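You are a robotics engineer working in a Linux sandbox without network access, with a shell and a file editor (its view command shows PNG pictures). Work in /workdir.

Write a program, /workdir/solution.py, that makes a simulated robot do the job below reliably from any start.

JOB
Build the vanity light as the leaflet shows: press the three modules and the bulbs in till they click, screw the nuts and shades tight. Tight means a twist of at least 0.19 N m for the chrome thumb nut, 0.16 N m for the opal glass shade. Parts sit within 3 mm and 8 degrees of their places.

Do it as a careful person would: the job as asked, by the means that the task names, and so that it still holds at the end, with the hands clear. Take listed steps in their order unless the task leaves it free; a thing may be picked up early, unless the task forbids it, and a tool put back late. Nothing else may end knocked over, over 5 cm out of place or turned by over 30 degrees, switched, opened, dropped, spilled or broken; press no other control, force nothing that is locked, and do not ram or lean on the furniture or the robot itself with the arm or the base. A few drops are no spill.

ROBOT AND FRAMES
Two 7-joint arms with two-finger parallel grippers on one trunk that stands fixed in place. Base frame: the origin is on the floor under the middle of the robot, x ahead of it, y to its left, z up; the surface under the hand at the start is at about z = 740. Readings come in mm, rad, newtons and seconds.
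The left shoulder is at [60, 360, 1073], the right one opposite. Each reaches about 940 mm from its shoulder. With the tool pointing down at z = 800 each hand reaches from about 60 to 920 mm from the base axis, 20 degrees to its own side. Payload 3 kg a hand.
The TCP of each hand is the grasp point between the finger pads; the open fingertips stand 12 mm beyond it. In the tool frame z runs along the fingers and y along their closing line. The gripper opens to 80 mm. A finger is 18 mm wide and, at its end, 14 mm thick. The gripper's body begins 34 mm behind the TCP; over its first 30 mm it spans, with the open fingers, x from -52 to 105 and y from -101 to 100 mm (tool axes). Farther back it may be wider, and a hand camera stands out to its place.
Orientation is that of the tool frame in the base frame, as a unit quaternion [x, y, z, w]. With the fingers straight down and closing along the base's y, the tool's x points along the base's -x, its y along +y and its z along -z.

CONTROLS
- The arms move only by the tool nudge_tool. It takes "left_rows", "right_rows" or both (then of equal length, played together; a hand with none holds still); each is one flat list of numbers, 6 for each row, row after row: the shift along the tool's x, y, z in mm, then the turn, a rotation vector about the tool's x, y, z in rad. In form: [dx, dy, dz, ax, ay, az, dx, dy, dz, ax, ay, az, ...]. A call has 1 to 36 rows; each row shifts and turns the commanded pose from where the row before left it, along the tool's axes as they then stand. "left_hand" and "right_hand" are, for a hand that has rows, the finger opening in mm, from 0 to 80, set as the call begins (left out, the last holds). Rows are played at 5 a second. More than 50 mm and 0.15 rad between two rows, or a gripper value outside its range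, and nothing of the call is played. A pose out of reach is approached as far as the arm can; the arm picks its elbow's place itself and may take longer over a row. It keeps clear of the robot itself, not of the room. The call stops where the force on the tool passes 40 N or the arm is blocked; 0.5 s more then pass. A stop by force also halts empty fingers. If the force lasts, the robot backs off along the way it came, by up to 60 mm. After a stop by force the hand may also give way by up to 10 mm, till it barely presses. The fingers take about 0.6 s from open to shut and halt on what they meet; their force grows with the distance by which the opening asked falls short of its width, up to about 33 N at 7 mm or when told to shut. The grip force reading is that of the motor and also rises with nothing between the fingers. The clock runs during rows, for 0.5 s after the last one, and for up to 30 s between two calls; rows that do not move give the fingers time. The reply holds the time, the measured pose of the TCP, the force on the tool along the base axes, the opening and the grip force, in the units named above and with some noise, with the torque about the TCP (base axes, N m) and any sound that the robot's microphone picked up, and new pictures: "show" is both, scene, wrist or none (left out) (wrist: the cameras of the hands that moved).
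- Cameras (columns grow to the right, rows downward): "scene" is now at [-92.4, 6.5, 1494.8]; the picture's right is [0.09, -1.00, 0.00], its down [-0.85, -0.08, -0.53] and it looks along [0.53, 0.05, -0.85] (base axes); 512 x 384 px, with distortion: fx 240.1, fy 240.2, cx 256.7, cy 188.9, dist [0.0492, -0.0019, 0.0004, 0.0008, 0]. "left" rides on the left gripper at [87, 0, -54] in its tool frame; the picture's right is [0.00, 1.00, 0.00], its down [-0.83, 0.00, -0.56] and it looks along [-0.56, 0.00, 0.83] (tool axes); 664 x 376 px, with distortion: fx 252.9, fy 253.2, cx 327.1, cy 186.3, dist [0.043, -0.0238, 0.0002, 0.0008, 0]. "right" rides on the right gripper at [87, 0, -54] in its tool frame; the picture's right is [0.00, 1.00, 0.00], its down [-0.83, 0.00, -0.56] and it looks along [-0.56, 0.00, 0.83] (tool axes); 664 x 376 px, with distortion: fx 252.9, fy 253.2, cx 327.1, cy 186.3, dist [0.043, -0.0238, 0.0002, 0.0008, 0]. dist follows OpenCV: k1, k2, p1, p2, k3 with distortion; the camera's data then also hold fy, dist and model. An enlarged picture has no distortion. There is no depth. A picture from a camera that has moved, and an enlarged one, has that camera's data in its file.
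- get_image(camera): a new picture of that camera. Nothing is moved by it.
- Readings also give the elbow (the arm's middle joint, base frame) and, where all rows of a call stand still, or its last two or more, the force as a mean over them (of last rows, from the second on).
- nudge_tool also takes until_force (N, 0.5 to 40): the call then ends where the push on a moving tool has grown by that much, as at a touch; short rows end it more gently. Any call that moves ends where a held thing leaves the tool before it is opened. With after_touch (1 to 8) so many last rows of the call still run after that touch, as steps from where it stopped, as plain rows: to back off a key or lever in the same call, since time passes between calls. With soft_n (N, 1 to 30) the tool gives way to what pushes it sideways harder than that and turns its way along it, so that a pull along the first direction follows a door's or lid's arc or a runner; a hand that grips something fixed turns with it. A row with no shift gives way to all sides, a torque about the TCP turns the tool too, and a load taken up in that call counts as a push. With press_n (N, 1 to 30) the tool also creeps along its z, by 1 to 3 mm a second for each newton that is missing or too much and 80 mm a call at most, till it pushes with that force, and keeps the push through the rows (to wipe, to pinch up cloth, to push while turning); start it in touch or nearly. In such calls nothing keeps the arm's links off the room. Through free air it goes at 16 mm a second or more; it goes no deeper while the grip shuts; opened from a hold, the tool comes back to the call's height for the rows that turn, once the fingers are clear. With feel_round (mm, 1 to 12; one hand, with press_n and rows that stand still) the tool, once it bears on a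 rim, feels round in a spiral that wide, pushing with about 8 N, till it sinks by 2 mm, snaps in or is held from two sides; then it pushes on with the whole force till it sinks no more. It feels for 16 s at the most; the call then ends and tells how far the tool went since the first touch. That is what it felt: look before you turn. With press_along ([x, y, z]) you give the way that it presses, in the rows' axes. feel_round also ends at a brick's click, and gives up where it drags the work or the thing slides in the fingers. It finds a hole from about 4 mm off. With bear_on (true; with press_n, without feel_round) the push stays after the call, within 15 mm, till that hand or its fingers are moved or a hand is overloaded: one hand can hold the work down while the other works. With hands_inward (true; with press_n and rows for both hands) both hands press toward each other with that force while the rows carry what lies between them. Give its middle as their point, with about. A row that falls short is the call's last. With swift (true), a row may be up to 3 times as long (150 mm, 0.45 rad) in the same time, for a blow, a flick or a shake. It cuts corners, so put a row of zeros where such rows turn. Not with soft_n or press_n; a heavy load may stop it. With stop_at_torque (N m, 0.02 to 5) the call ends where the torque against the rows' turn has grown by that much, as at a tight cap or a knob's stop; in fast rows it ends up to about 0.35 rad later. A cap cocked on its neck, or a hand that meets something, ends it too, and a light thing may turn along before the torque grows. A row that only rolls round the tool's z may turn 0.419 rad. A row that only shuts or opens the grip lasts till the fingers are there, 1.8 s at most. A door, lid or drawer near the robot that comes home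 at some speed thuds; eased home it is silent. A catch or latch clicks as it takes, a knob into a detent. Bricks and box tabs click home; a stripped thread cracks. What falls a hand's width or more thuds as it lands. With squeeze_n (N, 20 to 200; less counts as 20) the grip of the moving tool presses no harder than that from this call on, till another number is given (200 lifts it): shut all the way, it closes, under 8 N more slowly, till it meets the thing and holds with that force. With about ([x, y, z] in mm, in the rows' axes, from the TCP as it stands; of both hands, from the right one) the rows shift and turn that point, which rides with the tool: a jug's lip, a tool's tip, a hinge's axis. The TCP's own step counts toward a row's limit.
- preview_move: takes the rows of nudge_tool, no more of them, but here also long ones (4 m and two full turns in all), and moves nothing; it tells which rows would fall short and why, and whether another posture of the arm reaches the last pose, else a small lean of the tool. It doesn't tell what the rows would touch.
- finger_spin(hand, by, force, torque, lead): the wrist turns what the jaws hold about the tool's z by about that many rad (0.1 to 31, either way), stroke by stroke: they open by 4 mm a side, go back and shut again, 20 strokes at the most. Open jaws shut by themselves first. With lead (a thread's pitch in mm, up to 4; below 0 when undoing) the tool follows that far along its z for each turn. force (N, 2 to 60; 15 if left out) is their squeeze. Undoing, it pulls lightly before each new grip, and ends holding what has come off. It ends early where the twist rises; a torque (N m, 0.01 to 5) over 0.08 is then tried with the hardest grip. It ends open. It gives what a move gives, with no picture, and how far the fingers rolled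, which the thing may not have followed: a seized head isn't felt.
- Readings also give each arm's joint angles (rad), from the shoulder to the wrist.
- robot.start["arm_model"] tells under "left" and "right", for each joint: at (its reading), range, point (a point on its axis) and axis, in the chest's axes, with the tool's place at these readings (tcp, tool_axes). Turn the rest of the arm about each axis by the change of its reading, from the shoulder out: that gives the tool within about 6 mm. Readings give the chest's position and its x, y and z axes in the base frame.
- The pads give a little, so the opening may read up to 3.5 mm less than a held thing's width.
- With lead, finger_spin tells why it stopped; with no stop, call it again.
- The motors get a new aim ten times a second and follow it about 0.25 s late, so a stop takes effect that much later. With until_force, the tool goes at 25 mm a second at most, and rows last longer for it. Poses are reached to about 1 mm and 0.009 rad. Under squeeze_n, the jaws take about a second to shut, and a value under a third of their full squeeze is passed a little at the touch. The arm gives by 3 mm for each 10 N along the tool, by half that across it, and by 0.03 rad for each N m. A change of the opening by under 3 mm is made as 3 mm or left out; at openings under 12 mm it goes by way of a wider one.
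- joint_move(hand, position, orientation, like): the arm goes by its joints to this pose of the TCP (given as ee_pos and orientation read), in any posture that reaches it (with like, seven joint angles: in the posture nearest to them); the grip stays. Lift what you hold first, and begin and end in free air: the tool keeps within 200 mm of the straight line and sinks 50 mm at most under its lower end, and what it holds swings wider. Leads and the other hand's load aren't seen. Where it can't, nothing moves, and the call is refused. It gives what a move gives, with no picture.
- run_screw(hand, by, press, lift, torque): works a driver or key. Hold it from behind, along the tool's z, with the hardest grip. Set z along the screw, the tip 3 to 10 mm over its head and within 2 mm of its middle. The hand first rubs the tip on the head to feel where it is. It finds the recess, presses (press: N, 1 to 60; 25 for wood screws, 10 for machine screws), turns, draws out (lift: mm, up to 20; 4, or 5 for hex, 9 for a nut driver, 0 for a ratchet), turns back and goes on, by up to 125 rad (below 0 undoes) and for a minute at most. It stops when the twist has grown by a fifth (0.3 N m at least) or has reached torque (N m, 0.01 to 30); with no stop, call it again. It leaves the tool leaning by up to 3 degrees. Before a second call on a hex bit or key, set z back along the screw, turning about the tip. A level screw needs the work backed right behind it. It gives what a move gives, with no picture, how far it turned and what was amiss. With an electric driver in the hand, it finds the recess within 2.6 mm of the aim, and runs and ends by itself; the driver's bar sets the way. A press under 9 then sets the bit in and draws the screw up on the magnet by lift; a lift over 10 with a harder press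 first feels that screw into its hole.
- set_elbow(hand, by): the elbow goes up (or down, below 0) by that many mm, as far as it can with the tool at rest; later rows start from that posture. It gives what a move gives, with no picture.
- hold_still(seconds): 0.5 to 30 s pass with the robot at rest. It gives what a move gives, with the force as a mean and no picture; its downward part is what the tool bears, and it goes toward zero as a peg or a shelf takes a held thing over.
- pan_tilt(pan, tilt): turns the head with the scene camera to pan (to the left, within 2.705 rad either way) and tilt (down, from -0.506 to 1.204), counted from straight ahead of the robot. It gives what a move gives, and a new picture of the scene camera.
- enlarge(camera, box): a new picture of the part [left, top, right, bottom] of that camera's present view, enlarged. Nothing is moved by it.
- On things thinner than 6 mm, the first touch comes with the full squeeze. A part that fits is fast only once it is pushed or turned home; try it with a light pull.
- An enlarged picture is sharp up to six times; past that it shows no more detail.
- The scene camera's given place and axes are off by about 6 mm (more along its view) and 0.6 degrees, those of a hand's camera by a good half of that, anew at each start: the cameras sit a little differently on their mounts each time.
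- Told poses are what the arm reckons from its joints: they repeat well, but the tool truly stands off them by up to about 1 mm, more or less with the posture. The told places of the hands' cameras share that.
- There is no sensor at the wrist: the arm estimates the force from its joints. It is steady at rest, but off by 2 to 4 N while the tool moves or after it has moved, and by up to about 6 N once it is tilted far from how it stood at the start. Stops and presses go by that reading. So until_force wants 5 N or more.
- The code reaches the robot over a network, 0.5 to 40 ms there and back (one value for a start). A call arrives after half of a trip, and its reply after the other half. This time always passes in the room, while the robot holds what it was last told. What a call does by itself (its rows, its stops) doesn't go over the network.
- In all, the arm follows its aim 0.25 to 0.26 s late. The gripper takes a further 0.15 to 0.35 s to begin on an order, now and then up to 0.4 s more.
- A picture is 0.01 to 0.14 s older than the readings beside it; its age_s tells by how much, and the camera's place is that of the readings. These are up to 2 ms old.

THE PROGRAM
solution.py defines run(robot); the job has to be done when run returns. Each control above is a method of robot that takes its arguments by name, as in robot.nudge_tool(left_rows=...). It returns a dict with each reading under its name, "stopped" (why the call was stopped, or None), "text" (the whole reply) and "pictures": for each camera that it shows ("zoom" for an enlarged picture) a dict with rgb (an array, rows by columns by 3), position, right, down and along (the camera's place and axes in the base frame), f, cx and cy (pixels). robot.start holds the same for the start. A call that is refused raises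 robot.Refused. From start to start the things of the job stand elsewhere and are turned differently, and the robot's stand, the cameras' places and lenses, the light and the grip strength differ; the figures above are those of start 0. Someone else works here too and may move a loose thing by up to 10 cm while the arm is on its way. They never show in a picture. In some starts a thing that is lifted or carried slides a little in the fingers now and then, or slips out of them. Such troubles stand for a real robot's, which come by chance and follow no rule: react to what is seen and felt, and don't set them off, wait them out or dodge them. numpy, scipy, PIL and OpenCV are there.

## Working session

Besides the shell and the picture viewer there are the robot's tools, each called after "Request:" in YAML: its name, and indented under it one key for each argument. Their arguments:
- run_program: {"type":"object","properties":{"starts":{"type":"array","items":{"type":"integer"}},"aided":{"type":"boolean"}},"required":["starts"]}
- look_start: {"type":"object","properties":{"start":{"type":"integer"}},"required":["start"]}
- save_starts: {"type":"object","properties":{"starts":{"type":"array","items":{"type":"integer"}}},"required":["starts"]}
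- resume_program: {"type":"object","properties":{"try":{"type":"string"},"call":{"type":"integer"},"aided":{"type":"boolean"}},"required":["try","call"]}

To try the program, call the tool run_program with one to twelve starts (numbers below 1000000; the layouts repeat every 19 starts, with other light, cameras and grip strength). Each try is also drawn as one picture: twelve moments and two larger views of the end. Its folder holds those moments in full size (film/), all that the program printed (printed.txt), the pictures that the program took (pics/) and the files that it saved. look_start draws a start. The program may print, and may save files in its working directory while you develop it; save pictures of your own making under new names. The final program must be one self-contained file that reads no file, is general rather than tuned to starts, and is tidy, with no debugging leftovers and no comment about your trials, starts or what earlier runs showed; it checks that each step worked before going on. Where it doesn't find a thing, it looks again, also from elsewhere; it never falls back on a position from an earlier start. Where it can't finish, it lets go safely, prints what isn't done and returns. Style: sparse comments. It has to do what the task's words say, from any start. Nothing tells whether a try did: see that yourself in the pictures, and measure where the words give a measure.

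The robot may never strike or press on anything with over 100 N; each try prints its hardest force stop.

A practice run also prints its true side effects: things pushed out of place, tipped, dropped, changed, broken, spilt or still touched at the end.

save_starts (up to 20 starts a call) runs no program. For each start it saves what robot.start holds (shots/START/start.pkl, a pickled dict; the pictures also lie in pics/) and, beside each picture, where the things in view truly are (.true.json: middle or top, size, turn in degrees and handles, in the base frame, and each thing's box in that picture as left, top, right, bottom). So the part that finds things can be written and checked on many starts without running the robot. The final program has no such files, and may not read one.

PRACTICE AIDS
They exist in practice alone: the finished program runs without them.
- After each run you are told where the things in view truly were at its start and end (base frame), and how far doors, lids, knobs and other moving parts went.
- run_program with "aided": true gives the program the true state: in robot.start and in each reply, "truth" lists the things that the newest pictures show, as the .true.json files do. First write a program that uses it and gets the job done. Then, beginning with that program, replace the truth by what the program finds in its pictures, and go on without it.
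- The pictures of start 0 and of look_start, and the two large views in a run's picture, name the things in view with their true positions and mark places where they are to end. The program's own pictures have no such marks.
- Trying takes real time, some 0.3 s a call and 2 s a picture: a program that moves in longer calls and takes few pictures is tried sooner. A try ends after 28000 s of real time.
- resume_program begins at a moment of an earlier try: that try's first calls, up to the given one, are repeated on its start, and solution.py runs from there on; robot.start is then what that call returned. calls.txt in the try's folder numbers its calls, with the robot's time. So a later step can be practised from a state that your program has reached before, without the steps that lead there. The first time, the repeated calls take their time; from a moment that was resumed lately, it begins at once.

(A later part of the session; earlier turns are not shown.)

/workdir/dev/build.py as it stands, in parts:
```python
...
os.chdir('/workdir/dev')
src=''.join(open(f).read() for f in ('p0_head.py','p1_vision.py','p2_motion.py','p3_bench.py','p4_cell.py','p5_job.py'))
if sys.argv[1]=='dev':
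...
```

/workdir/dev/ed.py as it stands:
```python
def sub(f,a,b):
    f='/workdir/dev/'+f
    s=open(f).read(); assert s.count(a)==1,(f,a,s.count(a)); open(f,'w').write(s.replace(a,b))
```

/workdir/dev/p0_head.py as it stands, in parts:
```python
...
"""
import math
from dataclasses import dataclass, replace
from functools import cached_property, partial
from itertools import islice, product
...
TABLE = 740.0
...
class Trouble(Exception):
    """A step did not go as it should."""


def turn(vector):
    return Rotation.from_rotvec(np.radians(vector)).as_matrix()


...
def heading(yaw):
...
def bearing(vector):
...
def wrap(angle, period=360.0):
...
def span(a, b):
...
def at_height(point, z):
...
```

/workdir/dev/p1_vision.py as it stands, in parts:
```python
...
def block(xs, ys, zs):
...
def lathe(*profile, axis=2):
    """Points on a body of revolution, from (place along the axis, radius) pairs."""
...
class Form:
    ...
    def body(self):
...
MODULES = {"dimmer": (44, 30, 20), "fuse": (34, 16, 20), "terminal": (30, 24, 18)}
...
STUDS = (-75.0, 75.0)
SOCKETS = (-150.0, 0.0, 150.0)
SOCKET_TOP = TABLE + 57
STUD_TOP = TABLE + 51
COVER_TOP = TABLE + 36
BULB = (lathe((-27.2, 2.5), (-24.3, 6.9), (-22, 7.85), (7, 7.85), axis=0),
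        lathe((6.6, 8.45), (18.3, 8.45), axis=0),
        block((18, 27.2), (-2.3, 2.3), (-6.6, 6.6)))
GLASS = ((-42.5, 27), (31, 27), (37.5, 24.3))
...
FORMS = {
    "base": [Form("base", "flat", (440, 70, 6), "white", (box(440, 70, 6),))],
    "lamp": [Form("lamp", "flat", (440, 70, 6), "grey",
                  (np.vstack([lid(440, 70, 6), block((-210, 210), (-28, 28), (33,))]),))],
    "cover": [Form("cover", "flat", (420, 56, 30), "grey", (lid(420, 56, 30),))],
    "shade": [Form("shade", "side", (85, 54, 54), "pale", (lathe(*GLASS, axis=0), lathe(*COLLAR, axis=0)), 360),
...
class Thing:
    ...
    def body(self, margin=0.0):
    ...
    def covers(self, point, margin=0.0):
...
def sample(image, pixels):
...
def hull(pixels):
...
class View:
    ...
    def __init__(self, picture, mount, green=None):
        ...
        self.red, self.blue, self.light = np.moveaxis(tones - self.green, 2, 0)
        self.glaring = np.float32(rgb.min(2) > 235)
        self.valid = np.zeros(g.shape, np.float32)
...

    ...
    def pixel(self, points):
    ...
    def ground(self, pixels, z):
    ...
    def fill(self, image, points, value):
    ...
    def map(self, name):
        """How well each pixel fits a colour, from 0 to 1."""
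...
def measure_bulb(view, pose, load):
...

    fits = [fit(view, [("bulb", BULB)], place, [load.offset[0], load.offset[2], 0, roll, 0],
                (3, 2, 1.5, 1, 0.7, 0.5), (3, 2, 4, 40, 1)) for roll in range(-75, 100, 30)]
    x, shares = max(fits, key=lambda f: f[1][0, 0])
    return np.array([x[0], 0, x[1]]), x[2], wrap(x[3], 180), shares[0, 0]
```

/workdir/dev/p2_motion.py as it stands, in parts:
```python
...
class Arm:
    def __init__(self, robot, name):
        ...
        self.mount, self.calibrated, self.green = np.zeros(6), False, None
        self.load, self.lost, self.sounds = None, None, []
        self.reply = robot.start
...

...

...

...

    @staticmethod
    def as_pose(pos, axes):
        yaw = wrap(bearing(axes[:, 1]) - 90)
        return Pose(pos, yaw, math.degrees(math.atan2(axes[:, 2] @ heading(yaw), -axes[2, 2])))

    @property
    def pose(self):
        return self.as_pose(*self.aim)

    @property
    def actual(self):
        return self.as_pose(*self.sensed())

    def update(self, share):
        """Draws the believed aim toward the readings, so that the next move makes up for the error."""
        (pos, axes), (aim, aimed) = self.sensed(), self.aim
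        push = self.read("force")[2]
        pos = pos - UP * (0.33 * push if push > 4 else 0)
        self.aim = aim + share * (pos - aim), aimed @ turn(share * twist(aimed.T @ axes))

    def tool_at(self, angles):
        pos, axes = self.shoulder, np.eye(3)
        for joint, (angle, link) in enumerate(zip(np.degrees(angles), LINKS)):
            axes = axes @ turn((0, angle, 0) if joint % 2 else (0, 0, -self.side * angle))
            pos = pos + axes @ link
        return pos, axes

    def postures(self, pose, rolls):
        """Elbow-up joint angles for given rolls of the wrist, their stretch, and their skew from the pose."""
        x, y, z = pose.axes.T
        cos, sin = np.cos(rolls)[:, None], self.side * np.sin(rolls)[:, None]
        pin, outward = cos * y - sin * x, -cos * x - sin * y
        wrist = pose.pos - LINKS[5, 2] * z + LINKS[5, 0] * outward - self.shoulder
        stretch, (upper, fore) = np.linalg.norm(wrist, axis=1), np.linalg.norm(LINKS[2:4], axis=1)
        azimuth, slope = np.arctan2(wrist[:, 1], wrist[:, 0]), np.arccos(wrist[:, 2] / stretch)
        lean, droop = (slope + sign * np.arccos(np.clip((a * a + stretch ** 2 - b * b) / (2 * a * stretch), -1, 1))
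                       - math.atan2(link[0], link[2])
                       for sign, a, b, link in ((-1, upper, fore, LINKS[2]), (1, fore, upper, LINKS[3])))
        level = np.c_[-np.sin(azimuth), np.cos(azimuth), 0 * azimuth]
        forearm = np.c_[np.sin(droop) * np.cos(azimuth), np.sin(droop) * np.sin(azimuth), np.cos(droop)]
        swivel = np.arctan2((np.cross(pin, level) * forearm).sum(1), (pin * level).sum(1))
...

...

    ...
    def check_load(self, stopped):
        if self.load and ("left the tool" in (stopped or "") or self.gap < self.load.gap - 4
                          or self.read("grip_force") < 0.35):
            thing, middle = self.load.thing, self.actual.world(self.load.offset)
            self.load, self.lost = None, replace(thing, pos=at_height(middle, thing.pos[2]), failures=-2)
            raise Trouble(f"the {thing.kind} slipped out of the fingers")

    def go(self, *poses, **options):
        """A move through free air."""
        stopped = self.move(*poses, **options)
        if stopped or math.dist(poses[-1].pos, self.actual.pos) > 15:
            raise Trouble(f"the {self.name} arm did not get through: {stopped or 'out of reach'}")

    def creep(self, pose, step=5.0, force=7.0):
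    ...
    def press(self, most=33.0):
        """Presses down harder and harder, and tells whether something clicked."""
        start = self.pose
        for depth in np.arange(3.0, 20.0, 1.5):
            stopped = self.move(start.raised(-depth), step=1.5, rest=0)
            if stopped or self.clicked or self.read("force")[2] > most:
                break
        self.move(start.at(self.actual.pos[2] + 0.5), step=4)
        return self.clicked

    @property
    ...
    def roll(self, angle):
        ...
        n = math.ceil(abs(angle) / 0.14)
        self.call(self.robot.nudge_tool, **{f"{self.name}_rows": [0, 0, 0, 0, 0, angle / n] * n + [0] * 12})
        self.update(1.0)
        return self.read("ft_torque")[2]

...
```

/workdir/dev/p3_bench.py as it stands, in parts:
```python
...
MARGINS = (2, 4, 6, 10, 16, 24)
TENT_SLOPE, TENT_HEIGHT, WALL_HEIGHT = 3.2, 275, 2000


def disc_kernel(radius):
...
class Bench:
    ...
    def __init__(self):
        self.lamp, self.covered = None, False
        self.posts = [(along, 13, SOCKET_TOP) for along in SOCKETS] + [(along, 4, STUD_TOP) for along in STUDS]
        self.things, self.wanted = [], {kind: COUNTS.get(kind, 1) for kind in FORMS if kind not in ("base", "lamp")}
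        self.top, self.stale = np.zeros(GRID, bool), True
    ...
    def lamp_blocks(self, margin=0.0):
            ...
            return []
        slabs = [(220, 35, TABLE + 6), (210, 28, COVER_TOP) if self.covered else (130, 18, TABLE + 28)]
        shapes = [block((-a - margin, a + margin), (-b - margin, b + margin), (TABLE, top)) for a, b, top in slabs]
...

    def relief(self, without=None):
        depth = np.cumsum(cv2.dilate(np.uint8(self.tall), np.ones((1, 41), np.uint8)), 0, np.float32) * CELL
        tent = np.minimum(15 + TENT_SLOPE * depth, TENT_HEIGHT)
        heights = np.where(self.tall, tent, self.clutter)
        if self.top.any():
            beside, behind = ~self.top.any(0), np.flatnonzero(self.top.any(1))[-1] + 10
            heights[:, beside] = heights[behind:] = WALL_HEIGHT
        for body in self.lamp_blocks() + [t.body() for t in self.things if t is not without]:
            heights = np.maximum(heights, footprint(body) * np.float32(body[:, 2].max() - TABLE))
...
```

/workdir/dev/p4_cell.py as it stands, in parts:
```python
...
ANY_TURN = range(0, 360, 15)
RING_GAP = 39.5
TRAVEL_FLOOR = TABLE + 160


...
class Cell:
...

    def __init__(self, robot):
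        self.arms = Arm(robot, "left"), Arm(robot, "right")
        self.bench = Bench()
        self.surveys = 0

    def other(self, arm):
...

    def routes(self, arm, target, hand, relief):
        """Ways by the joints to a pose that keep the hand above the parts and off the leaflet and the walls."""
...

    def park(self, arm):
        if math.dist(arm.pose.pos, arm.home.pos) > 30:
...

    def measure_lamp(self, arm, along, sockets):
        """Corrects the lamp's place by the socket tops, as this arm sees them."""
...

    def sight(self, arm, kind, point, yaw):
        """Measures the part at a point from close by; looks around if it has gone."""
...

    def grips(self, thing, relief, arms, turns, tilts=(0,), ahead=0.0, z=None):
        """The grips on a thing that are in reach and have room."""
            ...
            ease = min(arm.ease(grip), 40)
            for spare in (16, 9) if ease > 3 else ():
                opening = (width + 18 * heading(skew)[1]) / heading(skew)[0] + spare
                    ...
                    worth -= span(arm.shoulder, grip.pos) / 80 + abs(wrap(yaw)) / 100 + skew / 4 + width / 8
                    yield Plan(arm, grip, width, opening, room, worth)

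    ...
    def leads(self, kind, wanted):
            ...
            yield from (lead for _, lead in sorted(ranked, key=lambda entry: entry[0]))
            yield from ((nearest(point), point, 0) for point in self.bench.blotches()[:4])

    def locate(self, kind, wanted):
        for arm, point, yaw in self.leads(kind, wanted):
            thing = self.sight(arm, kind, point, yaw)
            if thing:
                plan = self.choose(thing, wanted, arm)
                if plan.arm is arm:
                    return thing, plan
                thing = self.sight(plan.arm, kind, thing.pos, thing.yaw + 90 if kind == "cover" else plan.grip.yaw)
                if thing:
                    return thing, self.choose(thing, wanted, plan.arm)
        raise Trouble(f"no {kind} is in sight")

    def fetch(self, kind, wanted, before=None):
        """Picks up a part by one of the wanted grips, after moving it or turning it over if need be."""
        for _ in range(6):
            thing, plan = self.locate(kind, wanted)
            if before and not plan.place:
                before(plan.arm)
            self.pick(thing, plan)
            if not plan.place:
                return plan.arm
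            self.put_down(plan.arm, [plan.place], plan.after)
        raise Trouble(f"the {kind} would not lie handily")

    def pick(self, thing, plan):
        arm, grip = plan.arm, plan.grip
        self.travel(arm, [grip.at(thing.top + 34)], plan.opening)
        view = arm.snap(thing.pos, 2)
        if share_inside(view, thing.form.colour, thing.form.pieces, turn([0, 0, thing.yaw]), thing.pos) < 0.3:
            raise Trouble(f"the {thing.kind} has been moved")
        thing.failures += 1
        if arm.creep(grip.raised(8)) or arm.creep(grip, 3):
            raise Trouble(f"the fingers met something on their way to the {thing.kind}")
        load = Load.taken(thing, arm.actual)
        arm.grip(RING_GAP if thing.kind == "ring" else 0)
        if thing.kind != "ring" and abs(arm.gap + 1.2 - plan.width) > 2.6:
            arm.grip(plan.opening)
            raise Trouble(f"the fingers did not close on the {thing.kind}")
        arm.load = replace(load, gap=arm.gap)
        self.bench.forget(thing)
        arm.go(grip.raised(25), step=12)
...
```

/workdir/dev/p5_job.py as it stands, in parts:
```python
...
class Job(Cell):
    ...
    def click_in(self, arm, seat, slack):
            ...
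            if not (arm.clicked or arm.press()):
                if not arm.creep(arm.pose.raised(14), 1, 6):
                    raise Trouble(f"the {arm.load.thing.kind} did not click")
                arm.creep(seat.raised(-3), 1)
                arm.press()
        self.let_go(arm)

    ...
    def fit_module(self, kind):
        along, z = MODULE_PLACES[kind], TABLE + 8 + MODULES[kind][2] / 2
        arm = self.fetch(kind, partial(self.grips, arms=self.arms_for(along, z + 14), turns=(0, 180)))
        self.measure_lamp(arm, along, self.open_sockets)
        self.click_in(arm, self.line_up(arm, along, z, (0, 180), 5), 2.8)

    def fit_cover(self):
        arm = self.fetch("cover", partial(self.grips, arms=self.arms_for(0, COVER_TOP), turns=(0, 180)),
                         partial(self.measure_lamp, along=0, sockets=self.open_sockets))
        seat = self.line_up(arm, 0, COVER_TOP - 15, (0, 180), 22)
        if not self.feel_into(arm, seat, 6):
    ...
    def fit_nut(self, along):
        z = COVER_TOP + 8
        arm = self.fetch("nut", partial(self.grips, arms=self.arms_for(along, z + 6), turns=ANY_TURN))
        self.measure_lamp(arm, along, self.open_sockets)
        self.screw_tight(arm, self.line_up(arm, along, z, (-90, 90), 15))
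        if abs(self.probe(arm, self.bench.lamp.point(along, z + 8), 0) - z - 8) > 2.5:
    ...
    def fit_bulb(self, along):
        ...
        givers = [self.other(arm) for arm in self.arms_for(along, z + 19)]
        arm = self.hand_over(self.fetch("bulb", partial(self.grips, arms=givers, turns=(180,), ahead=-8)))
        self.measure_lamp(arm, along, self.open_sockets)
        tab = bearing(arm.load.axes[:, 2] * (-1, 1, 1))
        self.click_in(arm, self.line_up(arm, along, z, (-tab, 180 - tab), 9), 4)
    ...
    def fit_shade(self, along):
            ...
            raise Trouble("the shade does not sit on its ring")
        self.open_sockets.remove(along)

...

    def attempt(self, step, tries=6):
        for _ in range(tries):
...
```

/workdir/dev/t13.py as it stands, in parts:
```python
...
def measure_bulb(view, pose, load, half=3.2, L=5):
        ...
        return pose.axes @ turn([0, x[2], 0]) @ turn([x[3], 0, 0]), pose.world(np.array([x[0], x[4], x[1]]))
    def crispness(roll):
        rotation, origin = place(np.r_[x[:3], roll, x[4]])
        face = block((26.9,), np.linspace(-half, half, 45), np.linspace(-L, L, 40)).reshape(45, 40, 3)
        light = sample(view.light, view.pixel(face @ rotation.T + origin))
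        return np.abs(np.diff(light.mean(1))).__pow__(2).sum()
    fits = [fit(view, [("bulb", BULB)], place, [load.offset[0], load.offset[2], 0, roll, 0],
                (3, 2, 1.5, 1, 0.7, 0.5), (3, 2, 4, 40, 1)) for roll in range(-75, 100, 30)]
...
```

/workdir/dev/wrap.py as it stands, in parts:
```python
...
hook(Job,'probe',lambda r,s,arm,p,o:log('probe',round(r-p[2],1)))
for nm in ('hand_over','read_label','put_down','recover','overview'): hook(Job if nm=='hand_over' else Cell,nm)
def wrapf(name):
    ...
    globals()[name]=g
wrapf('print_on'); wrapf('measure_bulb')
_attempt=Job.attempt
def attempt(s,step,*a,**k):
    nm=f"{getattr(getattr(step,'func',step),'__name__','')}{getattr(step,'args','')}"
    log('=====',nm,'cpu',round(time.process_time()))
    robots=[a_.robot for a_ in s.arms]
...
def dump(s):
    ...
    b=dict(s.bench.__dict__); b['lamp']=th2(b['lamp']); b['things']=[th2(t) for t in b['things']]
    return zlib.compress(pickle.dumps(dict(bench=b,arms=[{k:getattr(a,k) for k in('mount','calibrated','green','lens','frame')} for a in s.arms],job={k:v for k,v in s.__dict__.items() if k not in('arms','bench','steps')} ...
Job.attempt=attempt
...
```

```bash
cd /workdir/dev && grep -h "touch.*ring\|picked ring" /workdir/runs/026_start{8,9,11}/log.txt | cut -c1-140 | head -40; echo; grep -h "touch.*ring\|picked ring" /workdir/runs/01*_start*/log.txt | cut -c1-140 | head -30; ./L 026_start8 fit_ring | head -70
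```

```text
[328 t838] picked ring gap 39.6 1.8 offset [-0.2 -0.   9.6]
[357 t875] picked ring gap 38.4 1.4 offset [0.1 0.  9.4]
[367 t890] touch right ring off [ 0.1 -0.3  8.9] dyaw -0.17 yaw -1
[387 t918] picked ring gap 39.6 2.2 offset [0.2 0.  5.6]
[397 t930] touch left ring off [ 0.1  0.1 19.3] dyaw 0.14 yaw -1
[344 t920] picked ring gap 39.6 1.4 offset [ 0.5 -0.   5.6]
[354 t934] touch left ring off [-0.8 -0.3  2.6] dyaw 0.07 yaw 0
[375 t966] picked ring gap 40.0 2.0 offset [-0.2 -0.   6.5]
[385 t978] touch right ring off [ 0.   0.5 13.4] dyaw 0.05 yaw -1
[410 t1013] picked ring gap 39.6 1.3 offset [ 0.2 -0.  10. ]
[431 t1047] picked ring gap 39.6 1.3 offset [ 0.4  0.  10.2]
[441 t1062] touch left ring off [ 1.  -0.7  2.3] dyaw -0.24 yaw 0
[435 t1090] picked ring gap 39.5 1.7 offset [-0.6 -0.   9.9]
[445 t1106] touch right ring off [0.5 0.1 0.4] dyaw -0.05 yaw 0
[467 t1142] picked ring gap 40.0 2.4 offset [-2.4 -0.   9.9]
[485 t1172] picked ring gap 39.6 1.5 offset [-0.2  0.   9.6]
[495 t1186] touch right ring off [ 0.3 -0.2  1. ] dyaw 0.28 yaw 0
[513 t1211] picked ring gap 39.6 2.1 offset [ 0.  -0.  10.5]
[523 t1222] touch right ring off [-0.1  0.6 20.8] dyaw 0.06 yaw 0

[299 t705] picked ring gap 40.9 offset [ 0.5 -0.   9.8]
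[310 t716] touch left ring off [ 0.2  0.  10.7] dyaw -0.04 yaw -1
[330 t746] picked ring gap 41.5 offset [ 0.3 -0.   9.3]
[341 t758] touch right ring off [-0.4  0.2  1. ] dyaw -0.38 yaw -1
[361 t784] picked ring gap 41.2 offset [-0.1  0.   9.1]
[372 t796] touch left ring off [-0.4  0.1  1.3] dyaw -0.12 yaw -1
[293 t721] picked ring gap 41.3 offset [0.6 0.  9.5]
[304 t733] touch left ring off [0.1 0.5 1.5] dyaw 0.03 yaw -1
[324 t769] picked ring gap 41.3 offset [-0.2 -0.  13. ]
[335 t781] touch right ring off [ 0.4 -0.2 -1. ] dyaw -0.11 yaw -1
[353 t807] picked ring gap 41.7 offset [ 0.2 -0.  10.1]
[364 t819] touch right ring off [0.1 0.  0.1] dyaw 0.12 yaw -1
[315 t818] ===== fit_ring(-150.0,) cpu 46
[320 t828] sight left ring flat [704.4 124.1 753. ] yaw 0.8 sc 0.92 err [2.4 0.1 0. ] 0.0
[320 t828] plan left [704.4 124.1 762.8] y46 t0 open 60.0 room 6 ease 99 -> None
[328 t838] picked ring gap 39.6 1.8 offset [-0.2 -0.   9.6]
[332 t842]   inhand ring err [-2.3 -0.3 -5.3] tilt 0 yaw 45.5 SLID
[332 t842] lamp [612.8  65. ] 89.39 true ([611.0, 66.0, 768.0], -91.0)
[334 t845] PRINT the ring slipped out of the fingers; trying again
[349 t862] sight right ring flat [703.  -25.7 753. ] yaw 1.3 sc 0.91 err [ 0.  -0.7  0. ] 0.0
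[349 t862] plan right [703.  -25.7 762.8] y76 t0 open 60.0 room 6 ease 61 -> None
[357 t875] picked ring gap 38.4 1.4 offset [0.1 0.  9.4]
[361 t881]   inhand ring err [ 0.6 -0.3 -0.5] tilt 0 yaw 14.6 
[361 t881] lamp [611.8  65.3] 89.02 true ([611.0, 66.0, 768.0], -91.0)
[367 t890]   inhand ring err [ 0.7 -0.   0.1] tilt 1 yaw 15.1 
[367 t890] touch right ring off [ 0.1 -0.3  8.9] dyaw -0.17 yaw -1
[372 t897] probe 8.1
[372 t897] PRINT the ring does not lie on the cover; trying again
[379 t907] sight left ring flat [706.1  48.9 753. ] yaw 3.3 sc 0.96 err [ 2.1 -0.1  0. ] 0.0
[379 t907] plan left [706.1  48.9 759. ] y48 t0 open 60.0 room 2 ease 69 -> None
[387 t918] picked ring gap 39.6 2.2 offset [0.2 0.  5.6]
[391 t923]   inhand ring err [-3.3 -0.9 -0.9] tilt 1 yaw 33.9 SLID
[391 t923] lamp [612.7  64.9] 89.41 true ([611.0, 66.0, 768.0], -91.0)
[397 t930]   inhand ring err [-2.3  0.  -0.3] tilt 8 yaw 37.5 
[397 t930] touch left ring off [ 0.1  0.1 19.3] dyaw 0.14 yaw -1
[402 t937] probe 16.8
[402 t937] PRINT the ring does not lie on the cover; trying again
[423 t964] survey sha[746 213]0.87; sha[497 404]0.77; sha[675 380]0.67; bul[ 617 -400]0.93; bul[ 571 -206]0.91; bul[ 744 -128]0.91
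[423 t964] PRINT no ring is in sight; trying again
[445 t1006] survey sha[746 214]0.85; sha[495 404]0.77; sha[673 381]0.65; bul[ 743 -128]0.90; bul[ 571 -207]0.89; bul[ 617 -400]0.88
[447 t1025] PRINT the left arm has no way to its goal; trying again
[447 t1025] PRINT the left arm has no way to its goal; trying again
[447 t1025] ===== <lambda> cpu 83
[447 t1025] PRINT not fitted: ring, ring, ring, bulb, bulb, bulb, shade, shade, shade
[447 t1025] END cpu 83
```

```bash
cd /workdir/dev && cat ev.py && python3 ev.py '02[1-6]' | cut -c1-150 | head -90
```

```text
import glob,re,sys
for d in sorted(sum((glob.glob(f'../runs/{p}_start*/log.txt') for p in sys.argv[1:]),[])):
    out=[];last=None;n=0;tp=0
    for l in open(d):
        m=re.match(r'\[(\d+) t(\d+)\]',l)
        if not m: continue
        t=int(m[2])
        if '] picked' in l: n+=1; tp=t; last=None
        e=re.search(r'inhand (\w+) err \[(.*?)\] tilt (\d+)',l)
        if e:
            v=[float(x) for x in e[2].split()]
            if v[2]<-2.3 and last!=n: out.append(f"{e[1]}{v[2]}@{t-tp}s"); last=n
        if 'slipped' in l and 'PRINT' in l: out.append('OUT:'+l.split()[4]+f"@{t-tp if t-tp<60 else 0}s")
        if 'shifted' in l: out.append('shifted')
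        if 'been moved' in l: out.append('mv')
    print(d[8:-8],n,out)
021_start0 14 ['mv']
021_start1 21 []
021_start2 9 []
021_start3 10 ['dimmer-3.1@5s', 'mv']
024_start0 13 ['OUT:ring@4s', 'mv']
024_start2 15 ['dimmer-3.8@14s', 'mv']
024_start3 23 ['mv', 'bulb-12.8@5s']
024_start4 6 []
024_start5 14 []
024_start6 13 []
025_start4 5 ['dimmer-4.5@6s']
025_start7 4 ['fuse-5.2@5s']
026_start10 22 ['mv']
026_start11 21 ['mv']
026_start12 22 ['mv', 'ring-2.6@5s']
026_start13 24 ['mv']
026_start14 19 ['mv']
026_start15 5 []
026_start16 21 ['mv']
026_start17 1 ['dimmer-4.4@6s', 'OUT:dimmer@8s']
026_start18 24 ['mv', 'bulb-3.0@39s', 'OUT:shade@1s']
026_start7 18 ['mv', 'OUT:ring@5s', 'OUT:ring@8s', 'OUT:ring@2s', 'OUT:ring@0s']
026_start8 10 ['ring-5.3@4s', 'OUT:ring@7s']
026_start9 23 ['ring-2.4@12s', 'bulb-15.1@6s', 'shifted']
```

```bash
cd /workdir/dev && mkdir -p v026 && cp p*.py wrap.py v026/ && cat > /tmp/e1.py <<'E'
import sys; sys.path.insert(0,'/workdir/dev')
from ed import sub
# ---- head
sub('p0_head.py','import math\nfrom dataclasses','import math\nfrom contextlib import suppress\nfrom dataclasses')
sub('p0_head.py','''    """A step did not go as it should."""
''','''    """A step did not go as it should."""


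class NoWay(Trouble):
    """An arm cannot get where it is wanted."""
''')
# ---- vision
sub('p1_vision.py','''        block((18, 27.2), (-2.3, 2.3), (-6.6, 6.6)))''',
'''        np.vstack([block((18, end), (-thick, thick), (-wide, wide))
                   for end, thick, wide in ((26.7, 2.35, 6), (26.7, 1.85, 6.5), (27.2, 1.85, 6))]))''')
sub('p1_vision.py','rgb.min(2) > 235','rgb.min(2) > 222')
sub('p1_vision.py','''    fits = [fit(view, [("bulb", BULB)], place''','''    def crispness(roll):
        rotation, origin = place(np.r_[x[:3], roll, x[4]])
        face = block((26.9,), np.linspace(-3, 3, 45), np.linspace(-5, 5, 40)).reshape(45, 40, 3)
        return np.sum(np.diff(sample(view.light, view.pixel(face @ rotation.T + origin)).mean(1)) ** 2)

    fits = [fit(view, [("bulb", BULB)], place''')
sub('p1_vision.py','''    return np.array([x[0], 0, x[1]]), x[2], wrap(x[3], 180), shares[0, 0]
''','''    roll = max(x[3] + np.arange(-9, 9.1, 0.5), key=crispness)
    return np.array([x[0], 0, x[1]]), x[2], wrap(roll, 180), shares[0, 0]


def changes(before, view, level):
    """The pixels in which a view differs from an earlier one from the same place."""
    pixels = np.dstack(np.indices(view.valid.shape)[::-1])
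    earlier, kernel = before.pixel(view.ground(pixels, level)), np.ones((5, 5), np.uint8)
    changed = np.zeros(view.valid.shape, bool)
    for tone, slack in (("red", 0.15), ("blue", 0.15), ("light", 0.3)):
        old, new = sample(getattr(before, tone), earlier), getattr(view, tone)
        changed |= (new > cv2.dilate(old, kernel) + slack) | (new < cv2.erode(old, kernel) - slack)
    changed = np.uint8(changed & (view.valid > 0) & (sample(before.valid, earlier) > 0.9))
    return cv2.morphologyEx(cv2.morphologyEx(changed, cv2.MORPH_CLOSE, kernel), cv2.MORPH_OPEN, kernel)


def find_stray(before, view, kind, lamp, level):
    """A part that has come to lie on the lamp, at about a level, between two views; or None."""
    changed = changes(before, view, level)
    count, labels = cv2.connectedComponents(cv2.dilate(changed, np.ones((9, 9), np.uint8)))
    found = []
    for label in range(1, count):
        blob = np.zeros_like(changed)
        cv2.fillConvexPoly(blob, hull(np.argwhere(changed * (labels == label))[:, ::-1]).astype(np.int32), 1)
        middle = np.argwhere(blob).mean(0)[::-1]
        for form in FORMS[kind]:
            for yaw in range(0, 180, 3 if form.size[0] > 200 else 15) if form.period else [0]:
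                thing = Thing(form, view.ground(middle, level + form.size[2] / 2), yaw)
                if lamp.covers(thing.pos, 8):
                    shape = np.zeros_like(changed)
                    view.fill(shape, thing.body(), 1)
                    found.append(replace(thing, score=(shape & blob).sum() / (shape | blob).sum()))
    return max((thing for thing in found if thing.score > 0.2), key=lambda thing: thing.score, default=None)
''')
# ---- motion
sub('p2_motion.py','self.load, self.lost, self.sounds = None, None, []','self.load, self.sounds = None, []')
sub('p2_motion.py','''        if self.load and ("left the tool" in (stopped or "") or self.gap < self.load.gap - 4
                          or self.read("grip_force") < 0.35):
            thing, middle = self.load.thing, self.actual.world(self.load.offset)
            self.load, self.lost = None, replace(thing, pos=at_height(middle, thing.pos[2]), failures=-2)
            raise Trouble(f"the {thing.kind} slipped out of the fingers")
''','''        if self.load and ("left the tool" in (stopped or "") or self.gap < self.load.gap - 4
                          or self.read("grip_force") < 1.2):
            kind, self.load = self.load.thing.kind, None
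            raise Trouble(f"the {kind} slipped out of the fingers")

    def nudge(self, *rows):
        """Plays rows in the tool's own axes."""
        stopped = self.call(self.robot.nudge_tool, **{f"{self.name}_rows": np.ravel(rows).tolist()})
        self.update(1.0)
        self.check_load(stopped)
        return stopped
''')
sub('p2_motion.py','''        start = self.pose
        for depth in np.arange(3.0, 20.0, 1.5):
            stopped = self.move(start.raised(-depth), step=1.5, rest=0)
            if stopped or self.clicked or self.read("force")[2] > most:
                break
        self.move(start.at(self.actual.pos[2] + 0.5), step=4)
        return self.clicked
''','''        for _ in range(14):
            if self.nudge((0, 0, 1.5, 0, 0, 0)) or self.clicked or self.read("force")[2] > most:
                break
        self.nudge((0, 0, -0.3 * max(self.read("force")[2] - 2, 0), 0, 0, 0), np.zeros(6))
        return self.clicked
''')
sub('p2_motion.py','''        self.call(self.robot.nudge_tool, **{f"{self.name}_rows": [0, 0, 0, 0, 0, angle / n] * n + [0] * 12})
        self.update(1.0)
''','''        self.nudge(*[(0, 0, 0, 0, 0, angle / n)] * n, np.zeros(6), np.zeros(6))
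''')
# ---- bench
sub('p3_bench.py','''TENT_SLOPE, TENT_HEIGHT, WALL_HEIGHT = 3.2, 275, 2000
''','''TENT_SLOPE, TENT_HEIGHT, WALL_HEIGHT = 3.2, 275, 2000
PEDESTALS = [lathe((0, 100), (TABLE + 450, 100)) + (60, y, 0) for y in (-360, 360)]
''')
sub('p3_bench.py','''        self.posts = [(along, 13, SOCKET_TOP) for along in SOCKETS] + [(along, 4, STUD_TOP) for along in STUDS]
''','''        self.posts = [(along, 13, SOCKET_TOP) for along in SOCKETS] + [(along, 4, STUD_TOP) for along in STUDS]
''')
sub('p3_bench.py','(130, 18, TABLE + 28)]','(130, 18, TABLE + 13)]')
sub('p3_bench.py','''    def relief(self, without=None):
''','''    def relief(self, without=None):
        """All but one thing. Once that has proved hard to grip, unrecognised blotches are left out too."""
''')
sub('p3_bench.py','''        heights = np.where(self.tall, tent, self.clutter)
''','''        bold = without is not None and without.failures > 1
        heights = np.where(self.tall, tent, self.clutter * (self.clutter < 50) if bold else self.clutter)
''')
sub('p3_bench.py','for body in self.lamp_blocks() + [t.body()','for body in PEDESTALS + self.lamp_blocks() + [t.body()')
# ---- cell
sub('p4_cell.py','''RING_GAP = 39.5
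TRAVEL_FLOOR = TABLE + 160
''','''RING_GAP = 35.5
LOW_WAYS = [(24, TABLE + height) for height in (50, 95, 140)]  # margin, floor
HIGH_WAYS = [(margin, TABLE + height) for margin in (24, 10, 2) for height in (170, 240, 310)]
''')
sub('p4_cell.py','''        self.surveys = 0
''','''        self.surveys, self.missed = 0, []
        self.carried, self.reference = None, None
''')
a=open('/workdir/dev/p4_cell.py').read()
i,j=a.index('    def routes('),a.index('    def park(')
a=a[:i]+'''    @staticmethod
    def routes(arm, start, end, free):
        """Ways by the joints from one posture to another on which the tool's every pose is free."""
        def between(postures, step):
            return [a + (b - a) * t for a, b in zip(postures, postures[1:])
                    for t in np.linspace(0, 1, int(np.abs(b - a)[:6].max() / step + abs(b - a)[6] / step / 6) + 2)[1:]]

        def drawn_in(angles):
            pose = arm.as_pose(*arm.tool_at(angles))
            near = arm.shoulder + 400 * heading(bearing(pose.pos - arm.shoulder))
            return arm.posture(replace(pose, pos=at_height(near, pose.pos[2] + 30)))[0]

        first, last = drawn_in(start), drawn_in(end)
        for vias in ([], [(first + last) / 2], [first, last]):
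            if all(free(*arm.tool_at(angles)) for angles in between([start, *vias, end], 0.04)):
                yield between([start, *vias, end], 1.3)

    def travel(self, arm, targets, opening=None, alone=True):
        """Rises, swings across and comes down to the first of the targets to which there is a way.

        A load is carried as low as the things on the table allow.
        """
        def lifted(pose):
            return pose.raised(max(floor - pose.world(hand)[:, 2].min(), 0))

        def free(pos, axes):
            points = hand @ axes.T + pos
            return points[:, 2].min() > floor - 30 and relief.clearance(points, margin) > margin

        if alone:
            self.park(self.other(arm))
        targets = [target for target in islice(targets, 6) if arm.ease(target) > -3]
        hand, relief = hand_points(max(arm.gap, opening or 0), arm.load), self.bench.relief()
        for (margin, floor), target in product(LOW_WAYS * bool(arm.load) + HIGH_WAYS, targets):
            start, (end, ease) = lifted(arm.pose), arm.posture(lifted(target))
            if ease < -3:
                continue
            if start.pos[2] > arm.pose.pos[2] + 5:
                angles, ease = arm.posture(start)
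                if ease < -20 or not any(self.routes(arm, angles, end, free)):
                    continue
                arm.go(start, step=25)
            if any(map(arm.swing, self.routes(arm, np.array(arm.read("joint angles")), end, free))):
                arm.go(target, step=25, opening=opening)
                return target
        raise NoWay(f"the {arm.name} arm has no way to its goal")

'''+a[j:]
i,j=a.index('    def measure_lamp('),a.index('    def sight(')
a=a[:i]+'''    def measure_lamp(self, arm, along):
        """Corrects the lamp's place by the socket tops, as this arm sees them, and keeps a picture of it."""
        lamp, sockets = self.bench.lamp, self.bench.open_sockets
        for first in (0.6 * along, along):
            poses = [Pose(lamp.point(u, z) + 35 * heading(lamp.yaw + turned), lamp.yaw + turned)
                     for u in (first, first + 70 * arm.side, first + 140 * arm.side)
                     for turned in (-90, 90) for z in (930, 970)]
            pose = self.travel(arm, self.roomy(arm, poses), 80)
            view = arm.snap(lamp.point(first, SOCKET_TOP), 1.3)
            discs = [(u, find_disc(view, lamp.point(u, SOCKET_TOP))) for u in sockets]
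            discs = [(u, disc) for u, disc in discs if disc is not None]
            if len(discs) < min(2, len(sockets)):
                continue
            yaw = bearing(discs[-1][1] - discs[0][1]) if len(discs) > 1 else lamp.yaw
            middles = np.array([disc - u * heading(yaw) for u, disc in discs])
            if np.ptp(middles, axis=0).max() < 2:
                middle = np.average(middles, 0, [1 / (abs(u - along) + 40) for u, _ in discs])
                self.bench.lamp = replace(lamp, pos=at_height(middle, lamp.pos[2]), yaw=yaw)
                self.reference = arm, pose, arm.snap(lamp.pos, 1)
                return
        self.bench.stale = True
        raise Trouble("the sockets are not where they were")

'''+a[j:]
i=a.index('    def locate(')
a=a[:i]+'''    def locate(self, kind, wanted):
        for arm, point, yaw in self.leads(kind, wanted):
            with suppress(NoWay):
                thing = self.sight(arm, kind, point, yaw)
                if thing:
                    plan = self.choose(thing, wanted, arm)
                    if plan.arm is arm:
                        return thing, plan
                    yaw = thing.yaw + 90 if kind == "cover" else plan.grip.yaw
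                    thing = self.sight(plan.arm, kind, thing.pos, yaw)
                    if thing:
                        return thing, self.choose(thing, wanted, plan.arm)
        raise Trouble(f"no {kind} is in sight")

    def fetch(self, kind, wanted, along):
        """Picks up a part by one of the wanted grips, after moving it or turning it over if need be.

        The arm that is to fit it first measures the lamp at that place.
        """
        for _ in range(6):
            thing, plan = self.locate(kind, wanted)
            self.measure_lamp(self.other(plan.arm) if kind == "bulb" else plan.arm, along)
            self.pick(thing, plan)
            if not plan.place:
                return plan.arm
            self.put_down(plan.arm, [plan.place], plan.after)
        raise Trouble(f"the {kind} would not lie handily")

    def pick(self, thing, plan):
        arm, grip = plan.arm, plan.grip
        thing.failures += 1
        self.missed.append(plan)
        self.travel(arm, [grip.at(thing.top + 34)], plan.opening)
        view = arm.snap(thing.pos, 2)
        if share_inside(view, thing.form.colour, thing.form.pieces, turn([0, 0, thing.yaw]), thing.pos) < 0.3:
            raise Trouble(f"the {thing.kind} has been moved")
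        if arm.creep(grip.raised(8)) or arm.creep(grip, 3):
            raise Trouble(f"the fingers met something on their way to the {thing.kind}")
        self.close_on(thing, plan, 2.6)
        self.missed.pop()
        self.bench.forget(thing)
        arm.go(grip.raised(25), step=12)

    def close_on(self, thing, plan, slack):
        arm, ring = plan.arm, thing.kind == "ring"
        load = Load.taken(thing, arm.actual)
        arm.grip(RING_GAP if ring else 0)
        if arm.read("grip_force") < 1.8 if ring else arm.gap < 5 or abs(arm.gap + 1.2 - plan.width) > slack:
            arm.grip(plan.opening)
            raise Trouble(f"the fingers did not close on the {thing.kind}")
        arm.load, self.carried = replace(load, gap=arm.gap), thing.kind

    def put_down(self, arm, places, after):
        place = self.travel(arm, (place.raised(20) for place in places)).raised(-20)
        arm.creep(place.raised(-6), 3)
        middle = arm.actual.world(arm.load.offset)
        self.let_go(arm, 26 if after.kind == "shade" else 14)
        self.bench.things.append(replace(after, pos=at_height(middle, TABLE + after.form.size[2] / 2)))
        self.carried = None

    @staticmethod
    def let_go(arm, spare=10):
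        arm.load = None
        arm.grip(arm.gap + spare)
        arm.move(arm.pose.raised(40), step=15)

    def put_aside(self, arm):
        load = arm.load
        upright_bulb = load.thing.kind == "bulb" and abs(load.axes[2, 0]) > 0.7
        tilt = -50 if upright_bulb else math.degrees(math.atan2(load.axes[0, 2], -load.axes[2, 2]))
        self.put_down(arm, self.places(arm, load, arm.pose, tilt, arm.gap + 14, self.bench.relief()), load.thing)

    def clear_lamp(self, kind):
        """Takes a part that has fallen on the lamp, or was left loose on it, back to the table."""
        bench, (arm, pose, before) = self.bench, self.reference
        level = COVER_TOP if bench.covered else TABLE + 13
        self.travel(arm, [pose], 80)
        thing = find_stray(before, arm.snap(bench.lamp.pos, 1), kind, bench.lamp, level)
        if not thing:
            return
        if not thing.form.period:
            seats = [bench.lamp.point(along, thing.pos[2]) for along in (STUDS if kind == "nut" else SOCKETS)]
            thing.pos = next((seat for seat in seats if span(seat, thing.pos) < 10), thing.pos)
        turns = [turned for turned in ANY_TURN if not thing.form.period or abs(wrap(turned, 180)) < 20]
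        plans = self.grips(thing, bench.relief(), self.arms, turns, z=max(level + 14.5, thing.top - 18),
                           spares=(30, 20, 10))
        plan = max(plans, key=lambda plan: plan.worth, default=None)
        if not plan:
            raise Trouble(f"there is no room to take the {kind} off the lamp")
        arm = plan.arm
        self.missed.append(plan)
        self.travel(arm, [plan.grip.at(thing.top + 45)], plan.opening)
        if arm.creep(plan.grip, 3):
            arm.move(arm.pose.raised(2))
        self.close_on(thing, plan, 30)
        arm.move(arm.pose.raised(6), step=2, rest=3)
        if arm.read("force")[2] < -9:
            self.let_go(arm, 20)
            raise Trouble(f"the {kind} does not come off the lamp")
        arm.go(arm.pose.raised(65 if kind == "shade" else 30), step=10)
        self.put_aside(arm)

    def recover(self):
        """Puts down whatever is held, clears the lamp of what was lost, and looks at the table afresh if need be."""
        for arm in self.arms:
            if arm.load:
                self.put_aside(arm)
        if self.carried:
            self.bench.stale = True
            self.clear_lamp(self.carried)
            self.carried = None
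        if self.bench.stale:
            self.survey()
            self.bench.stale = False
'''
open('/workdir/dev/p4_cell.py','w').write(a)
sub('p4_cell.py','ahead=0.0, z=None):','ahead=0.0, z=None, spares=(16, 9)):')
sub('p4_cell.py','for spare in (16, 9) if ease > 3 else ():','for spare in spares if ease > 3 else ():')
sub('p4_cell.py','''                    yield Plan(arm, grip, width, opening, room, worth)''','''                    worth -= 10 * sum(p.arm is arm and span(p.grip.pos, grip.pos) < 15
                                      and abs(wrap(p.grip.yaw - yaw)) < 25 for p in self.missed)
                    yield Plan(arm, grip, width, opening, room, worth)''')
sub('p4_cell.py','self.bench.blotches()[:4]','self.bench.blotches()[:6]')
sub('p3_bench.py','''        self.lamp, self.covered = None, False
''','''        self.lamp, self.covered, self.open_sockets = None, False, list(SOCKETS)
''')
# ---- job
sub('p5_job.py','''    def __init__(self, robot):
        super().__init__(robot)
        self.open_sockets = list(SOCKETS)

''','')
sub('p5_job.py','''                if not arm.creep(arm.pose.raised(14), 1, 6):
                    raise Trouble(f"the {arm.load.thing.kind} did not click")
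                arm.creep(seat.raised(-3), 1)
                arm.press()
''','''                raise Trouble(f"the {arm.load.thing.kind} did not click")
''')
sub('p5_job.py','''turns=(0, 180)))
        self.measure_lamp(arm, along, self.open_sockets)
        self.click_in(arm, self.line_up(arm, along, z, (0, 180), 5), 2.8)
''','''turns=(0, 180)), along)
        self.click_in(arm, self.line_up(arm, along, z, (0, 180), 5), 2.8)
        self.bench.posts.append((along, MODULES[kind][0] / 2, z + MODULES[kind][2] / 2))
''')
sub('p5_job.py','''turns=(0, 180)),
                         partial(self.measure_lamp, along=0, sockets=self.open_sockets))
''','''turns=(0, 180)), 0)
''')
a=open('/workdir/dev/p5_job.py').read()
a=a.replace('''turns=ANY_TURN))
        self.measure_lamp(arm, along, self.open_sockets)
''','''turns=ANY_TURN), along)
''').replace('''ahead=-8)))
        self.measure_lamp(arm, along, self.open_sockets)
''','''ahead=-8), along))
''').replace('self.open_sockets.remove','self.bench.open_sockets.remove')
i=a.index('    def attempt(')
a=a[:i]+'''    def attempt(self, step, tries=10):
        for _ in range(tries):
            try:
                self.recover()
                step()
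                self.carried, self.missed = None, []
                return True
            except (Trouble, self.arms[0].robot.Refused) as trouble:
                print(f"{trouble}; trying again")
        return False

    def withdraw(self):
        """Sets down what is still held, where it is if need be, and takes both hands out of the way."""
        for arm in self.arms:
            with suppress(Trouble, arm.robot.Refused):
                if arm.load:
                    self.put_aside(arm)
            with suppress(Trouble, arm.robot.Refused):
                if arm.load:
                    arm.creep(arm.pose.at(TABLE + FINGERTIP))
                    self.let_go(arm)
        for arm in self.arms:
            with suppress(Trouble, arm.robot.Refused):
                self.travel(arm, [arm.home], alone=False)

    def build(self):
        steps = self.steps()
        while steps and self.attempt(steps[0][1]):
            self.bench.wanted[steps.pop(0)[0]] -= 1
        self.withdraw()
        print("not fitted: " + ", ".join(kind for kind, _ in steps) if steps else "the vanity light is built")


def run(robot):
    Job(robot).build()
'''
open('/workdir/dev/p5_job.py','w').write(a)
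sub('wrap.py',"if k not in('arms','bench','steps')","if k not in('arms','bench','steps','reference','missed')")
sub('wrap.py',"for nm in ('hand_over','read_label','put_down','recover','overview')","for nm in ('hand_over','read_label','put_down','recover','overview','clear_lamp')")
sub('wrap.py',"wrapf('print_on'); wrapf('measure_bulb')","""wrapf('print_on'); wrapf('measure_bulb')
_fs=find_stray
def find_stray(before,view,kind,lamp,level):
    t=_fs(before,view,kind,lamp,level); us=[u for u in G.truth if NAME.get(u['name'].split()[-1])==kind and lamp.covers(np.array(u['centre']),25)]
    log('stray',d_thing(t),'| true',[(np.round((np.array(u['centre'])-lamp.pos)@turn([0,0,lamp.yaw])).tolist(),u['tilt']) for u in us]); return t""")
E
python3 /tmp/e1.py && ./build.py final && python3 -c "
import importlib.util as u;s=u.spec_from_file_location('s','/workdir/solution.py');m=u.module_from_spec(s);s.loader.exec_module(m)" && grep -n "open_sockets\|lost\b" p*.py
```

```text
1629 lines
p3_bench.py:54:        self.lamp, self.covered, self.open_sockets = None, False, list(SOCKETS)
p4_cell.py:159:        lamp, sockets = self.bench.lamp, self.bench.open_sockets
p4_cell.py:405:        """Puts down whatever is held, clears the lamp of what was lost, and looks at the table afresh if need be."""
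p5_job.py:157:        self.bench.open_sockets.remove(along)
```

```bash
cd /workdir/dev && cat > /tmp/e2.py <<'E'
import sys; sys.path.insert(0,'/workdir/dev')
from ed import sub
sub('p4_cell.py','''            self.measure_lamp(self.other(plan.arm) if kind == "bulb" else plan.arm, along)
''','''            fitter = self.other(plan.arm) if kind == "bulb" and not plan.place else plan.arm
            self.measure_lamp(fitter, 0 if plan.place else along)
''')
sub('p4_cell.py','''        if not thing:
            return
        if not thing.form.period:''','''        if not thing or sum(bench.lamp.covers(plan.grip.pos, 8) for plan in self.missed) > 2:
            return
        if not thing.form.period:''')
sub('p4_cell.py','''            raise Trouble(f"there is no room to take the {kind} off the lamp")
''','''            return
''')
sub('p4_cell.py','''        arm.go(arm.pose.raised(65 if kind''','''        self.missed.pop()
        arm.go(arm.pose.raised(65 if kind''')
E
python3 /tmp/e2.py && cat > x1.py <<'E'

def EXTRA(job):
    import random
    seed=int(abs(job.arms[0].actual.pos[0])*10); rnd=random.Random(seed)
    if seed%2: return
    log('PRINT stress run')
    line_up=Job.line_up; done=set()
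    def lu(s,arm,along,z,turns,*a):
        key=(arm.load.thing.kind,along)
        if key not in done and key[0] not in('cover',) and rnd.random()<0.35:
            done.add(key); lamp=s.bench.lamp
            for _ in range(20):
                p=lamp.point(along+rnd.uniform(-50,50),0)+rnd.uniform(-25,25)*heading(lamp.yaw+90)
                pose=Pose(p,arm.pose.yaw); pose=pose.raised(TABLE+(140 if key[0] in('bulb','shade') else 95)+(30 if key[0]=='shade' else 0)-pose.world(hand_points(40,arm.load))[:,2].min())
                if arm.ease(pose)>10:
                    s.travel(arm,[pose]); l=arm.load; arm.load=None; arm.grip(70)
                    raise Trouble(f'TEST drop of {key}')
        done.add(key)
        return line_up(s,arm,along,z,turns,*a)
    Job.line_up=lu
E
./build.py dev extra=x1.py
```

```text
1780 lines
```

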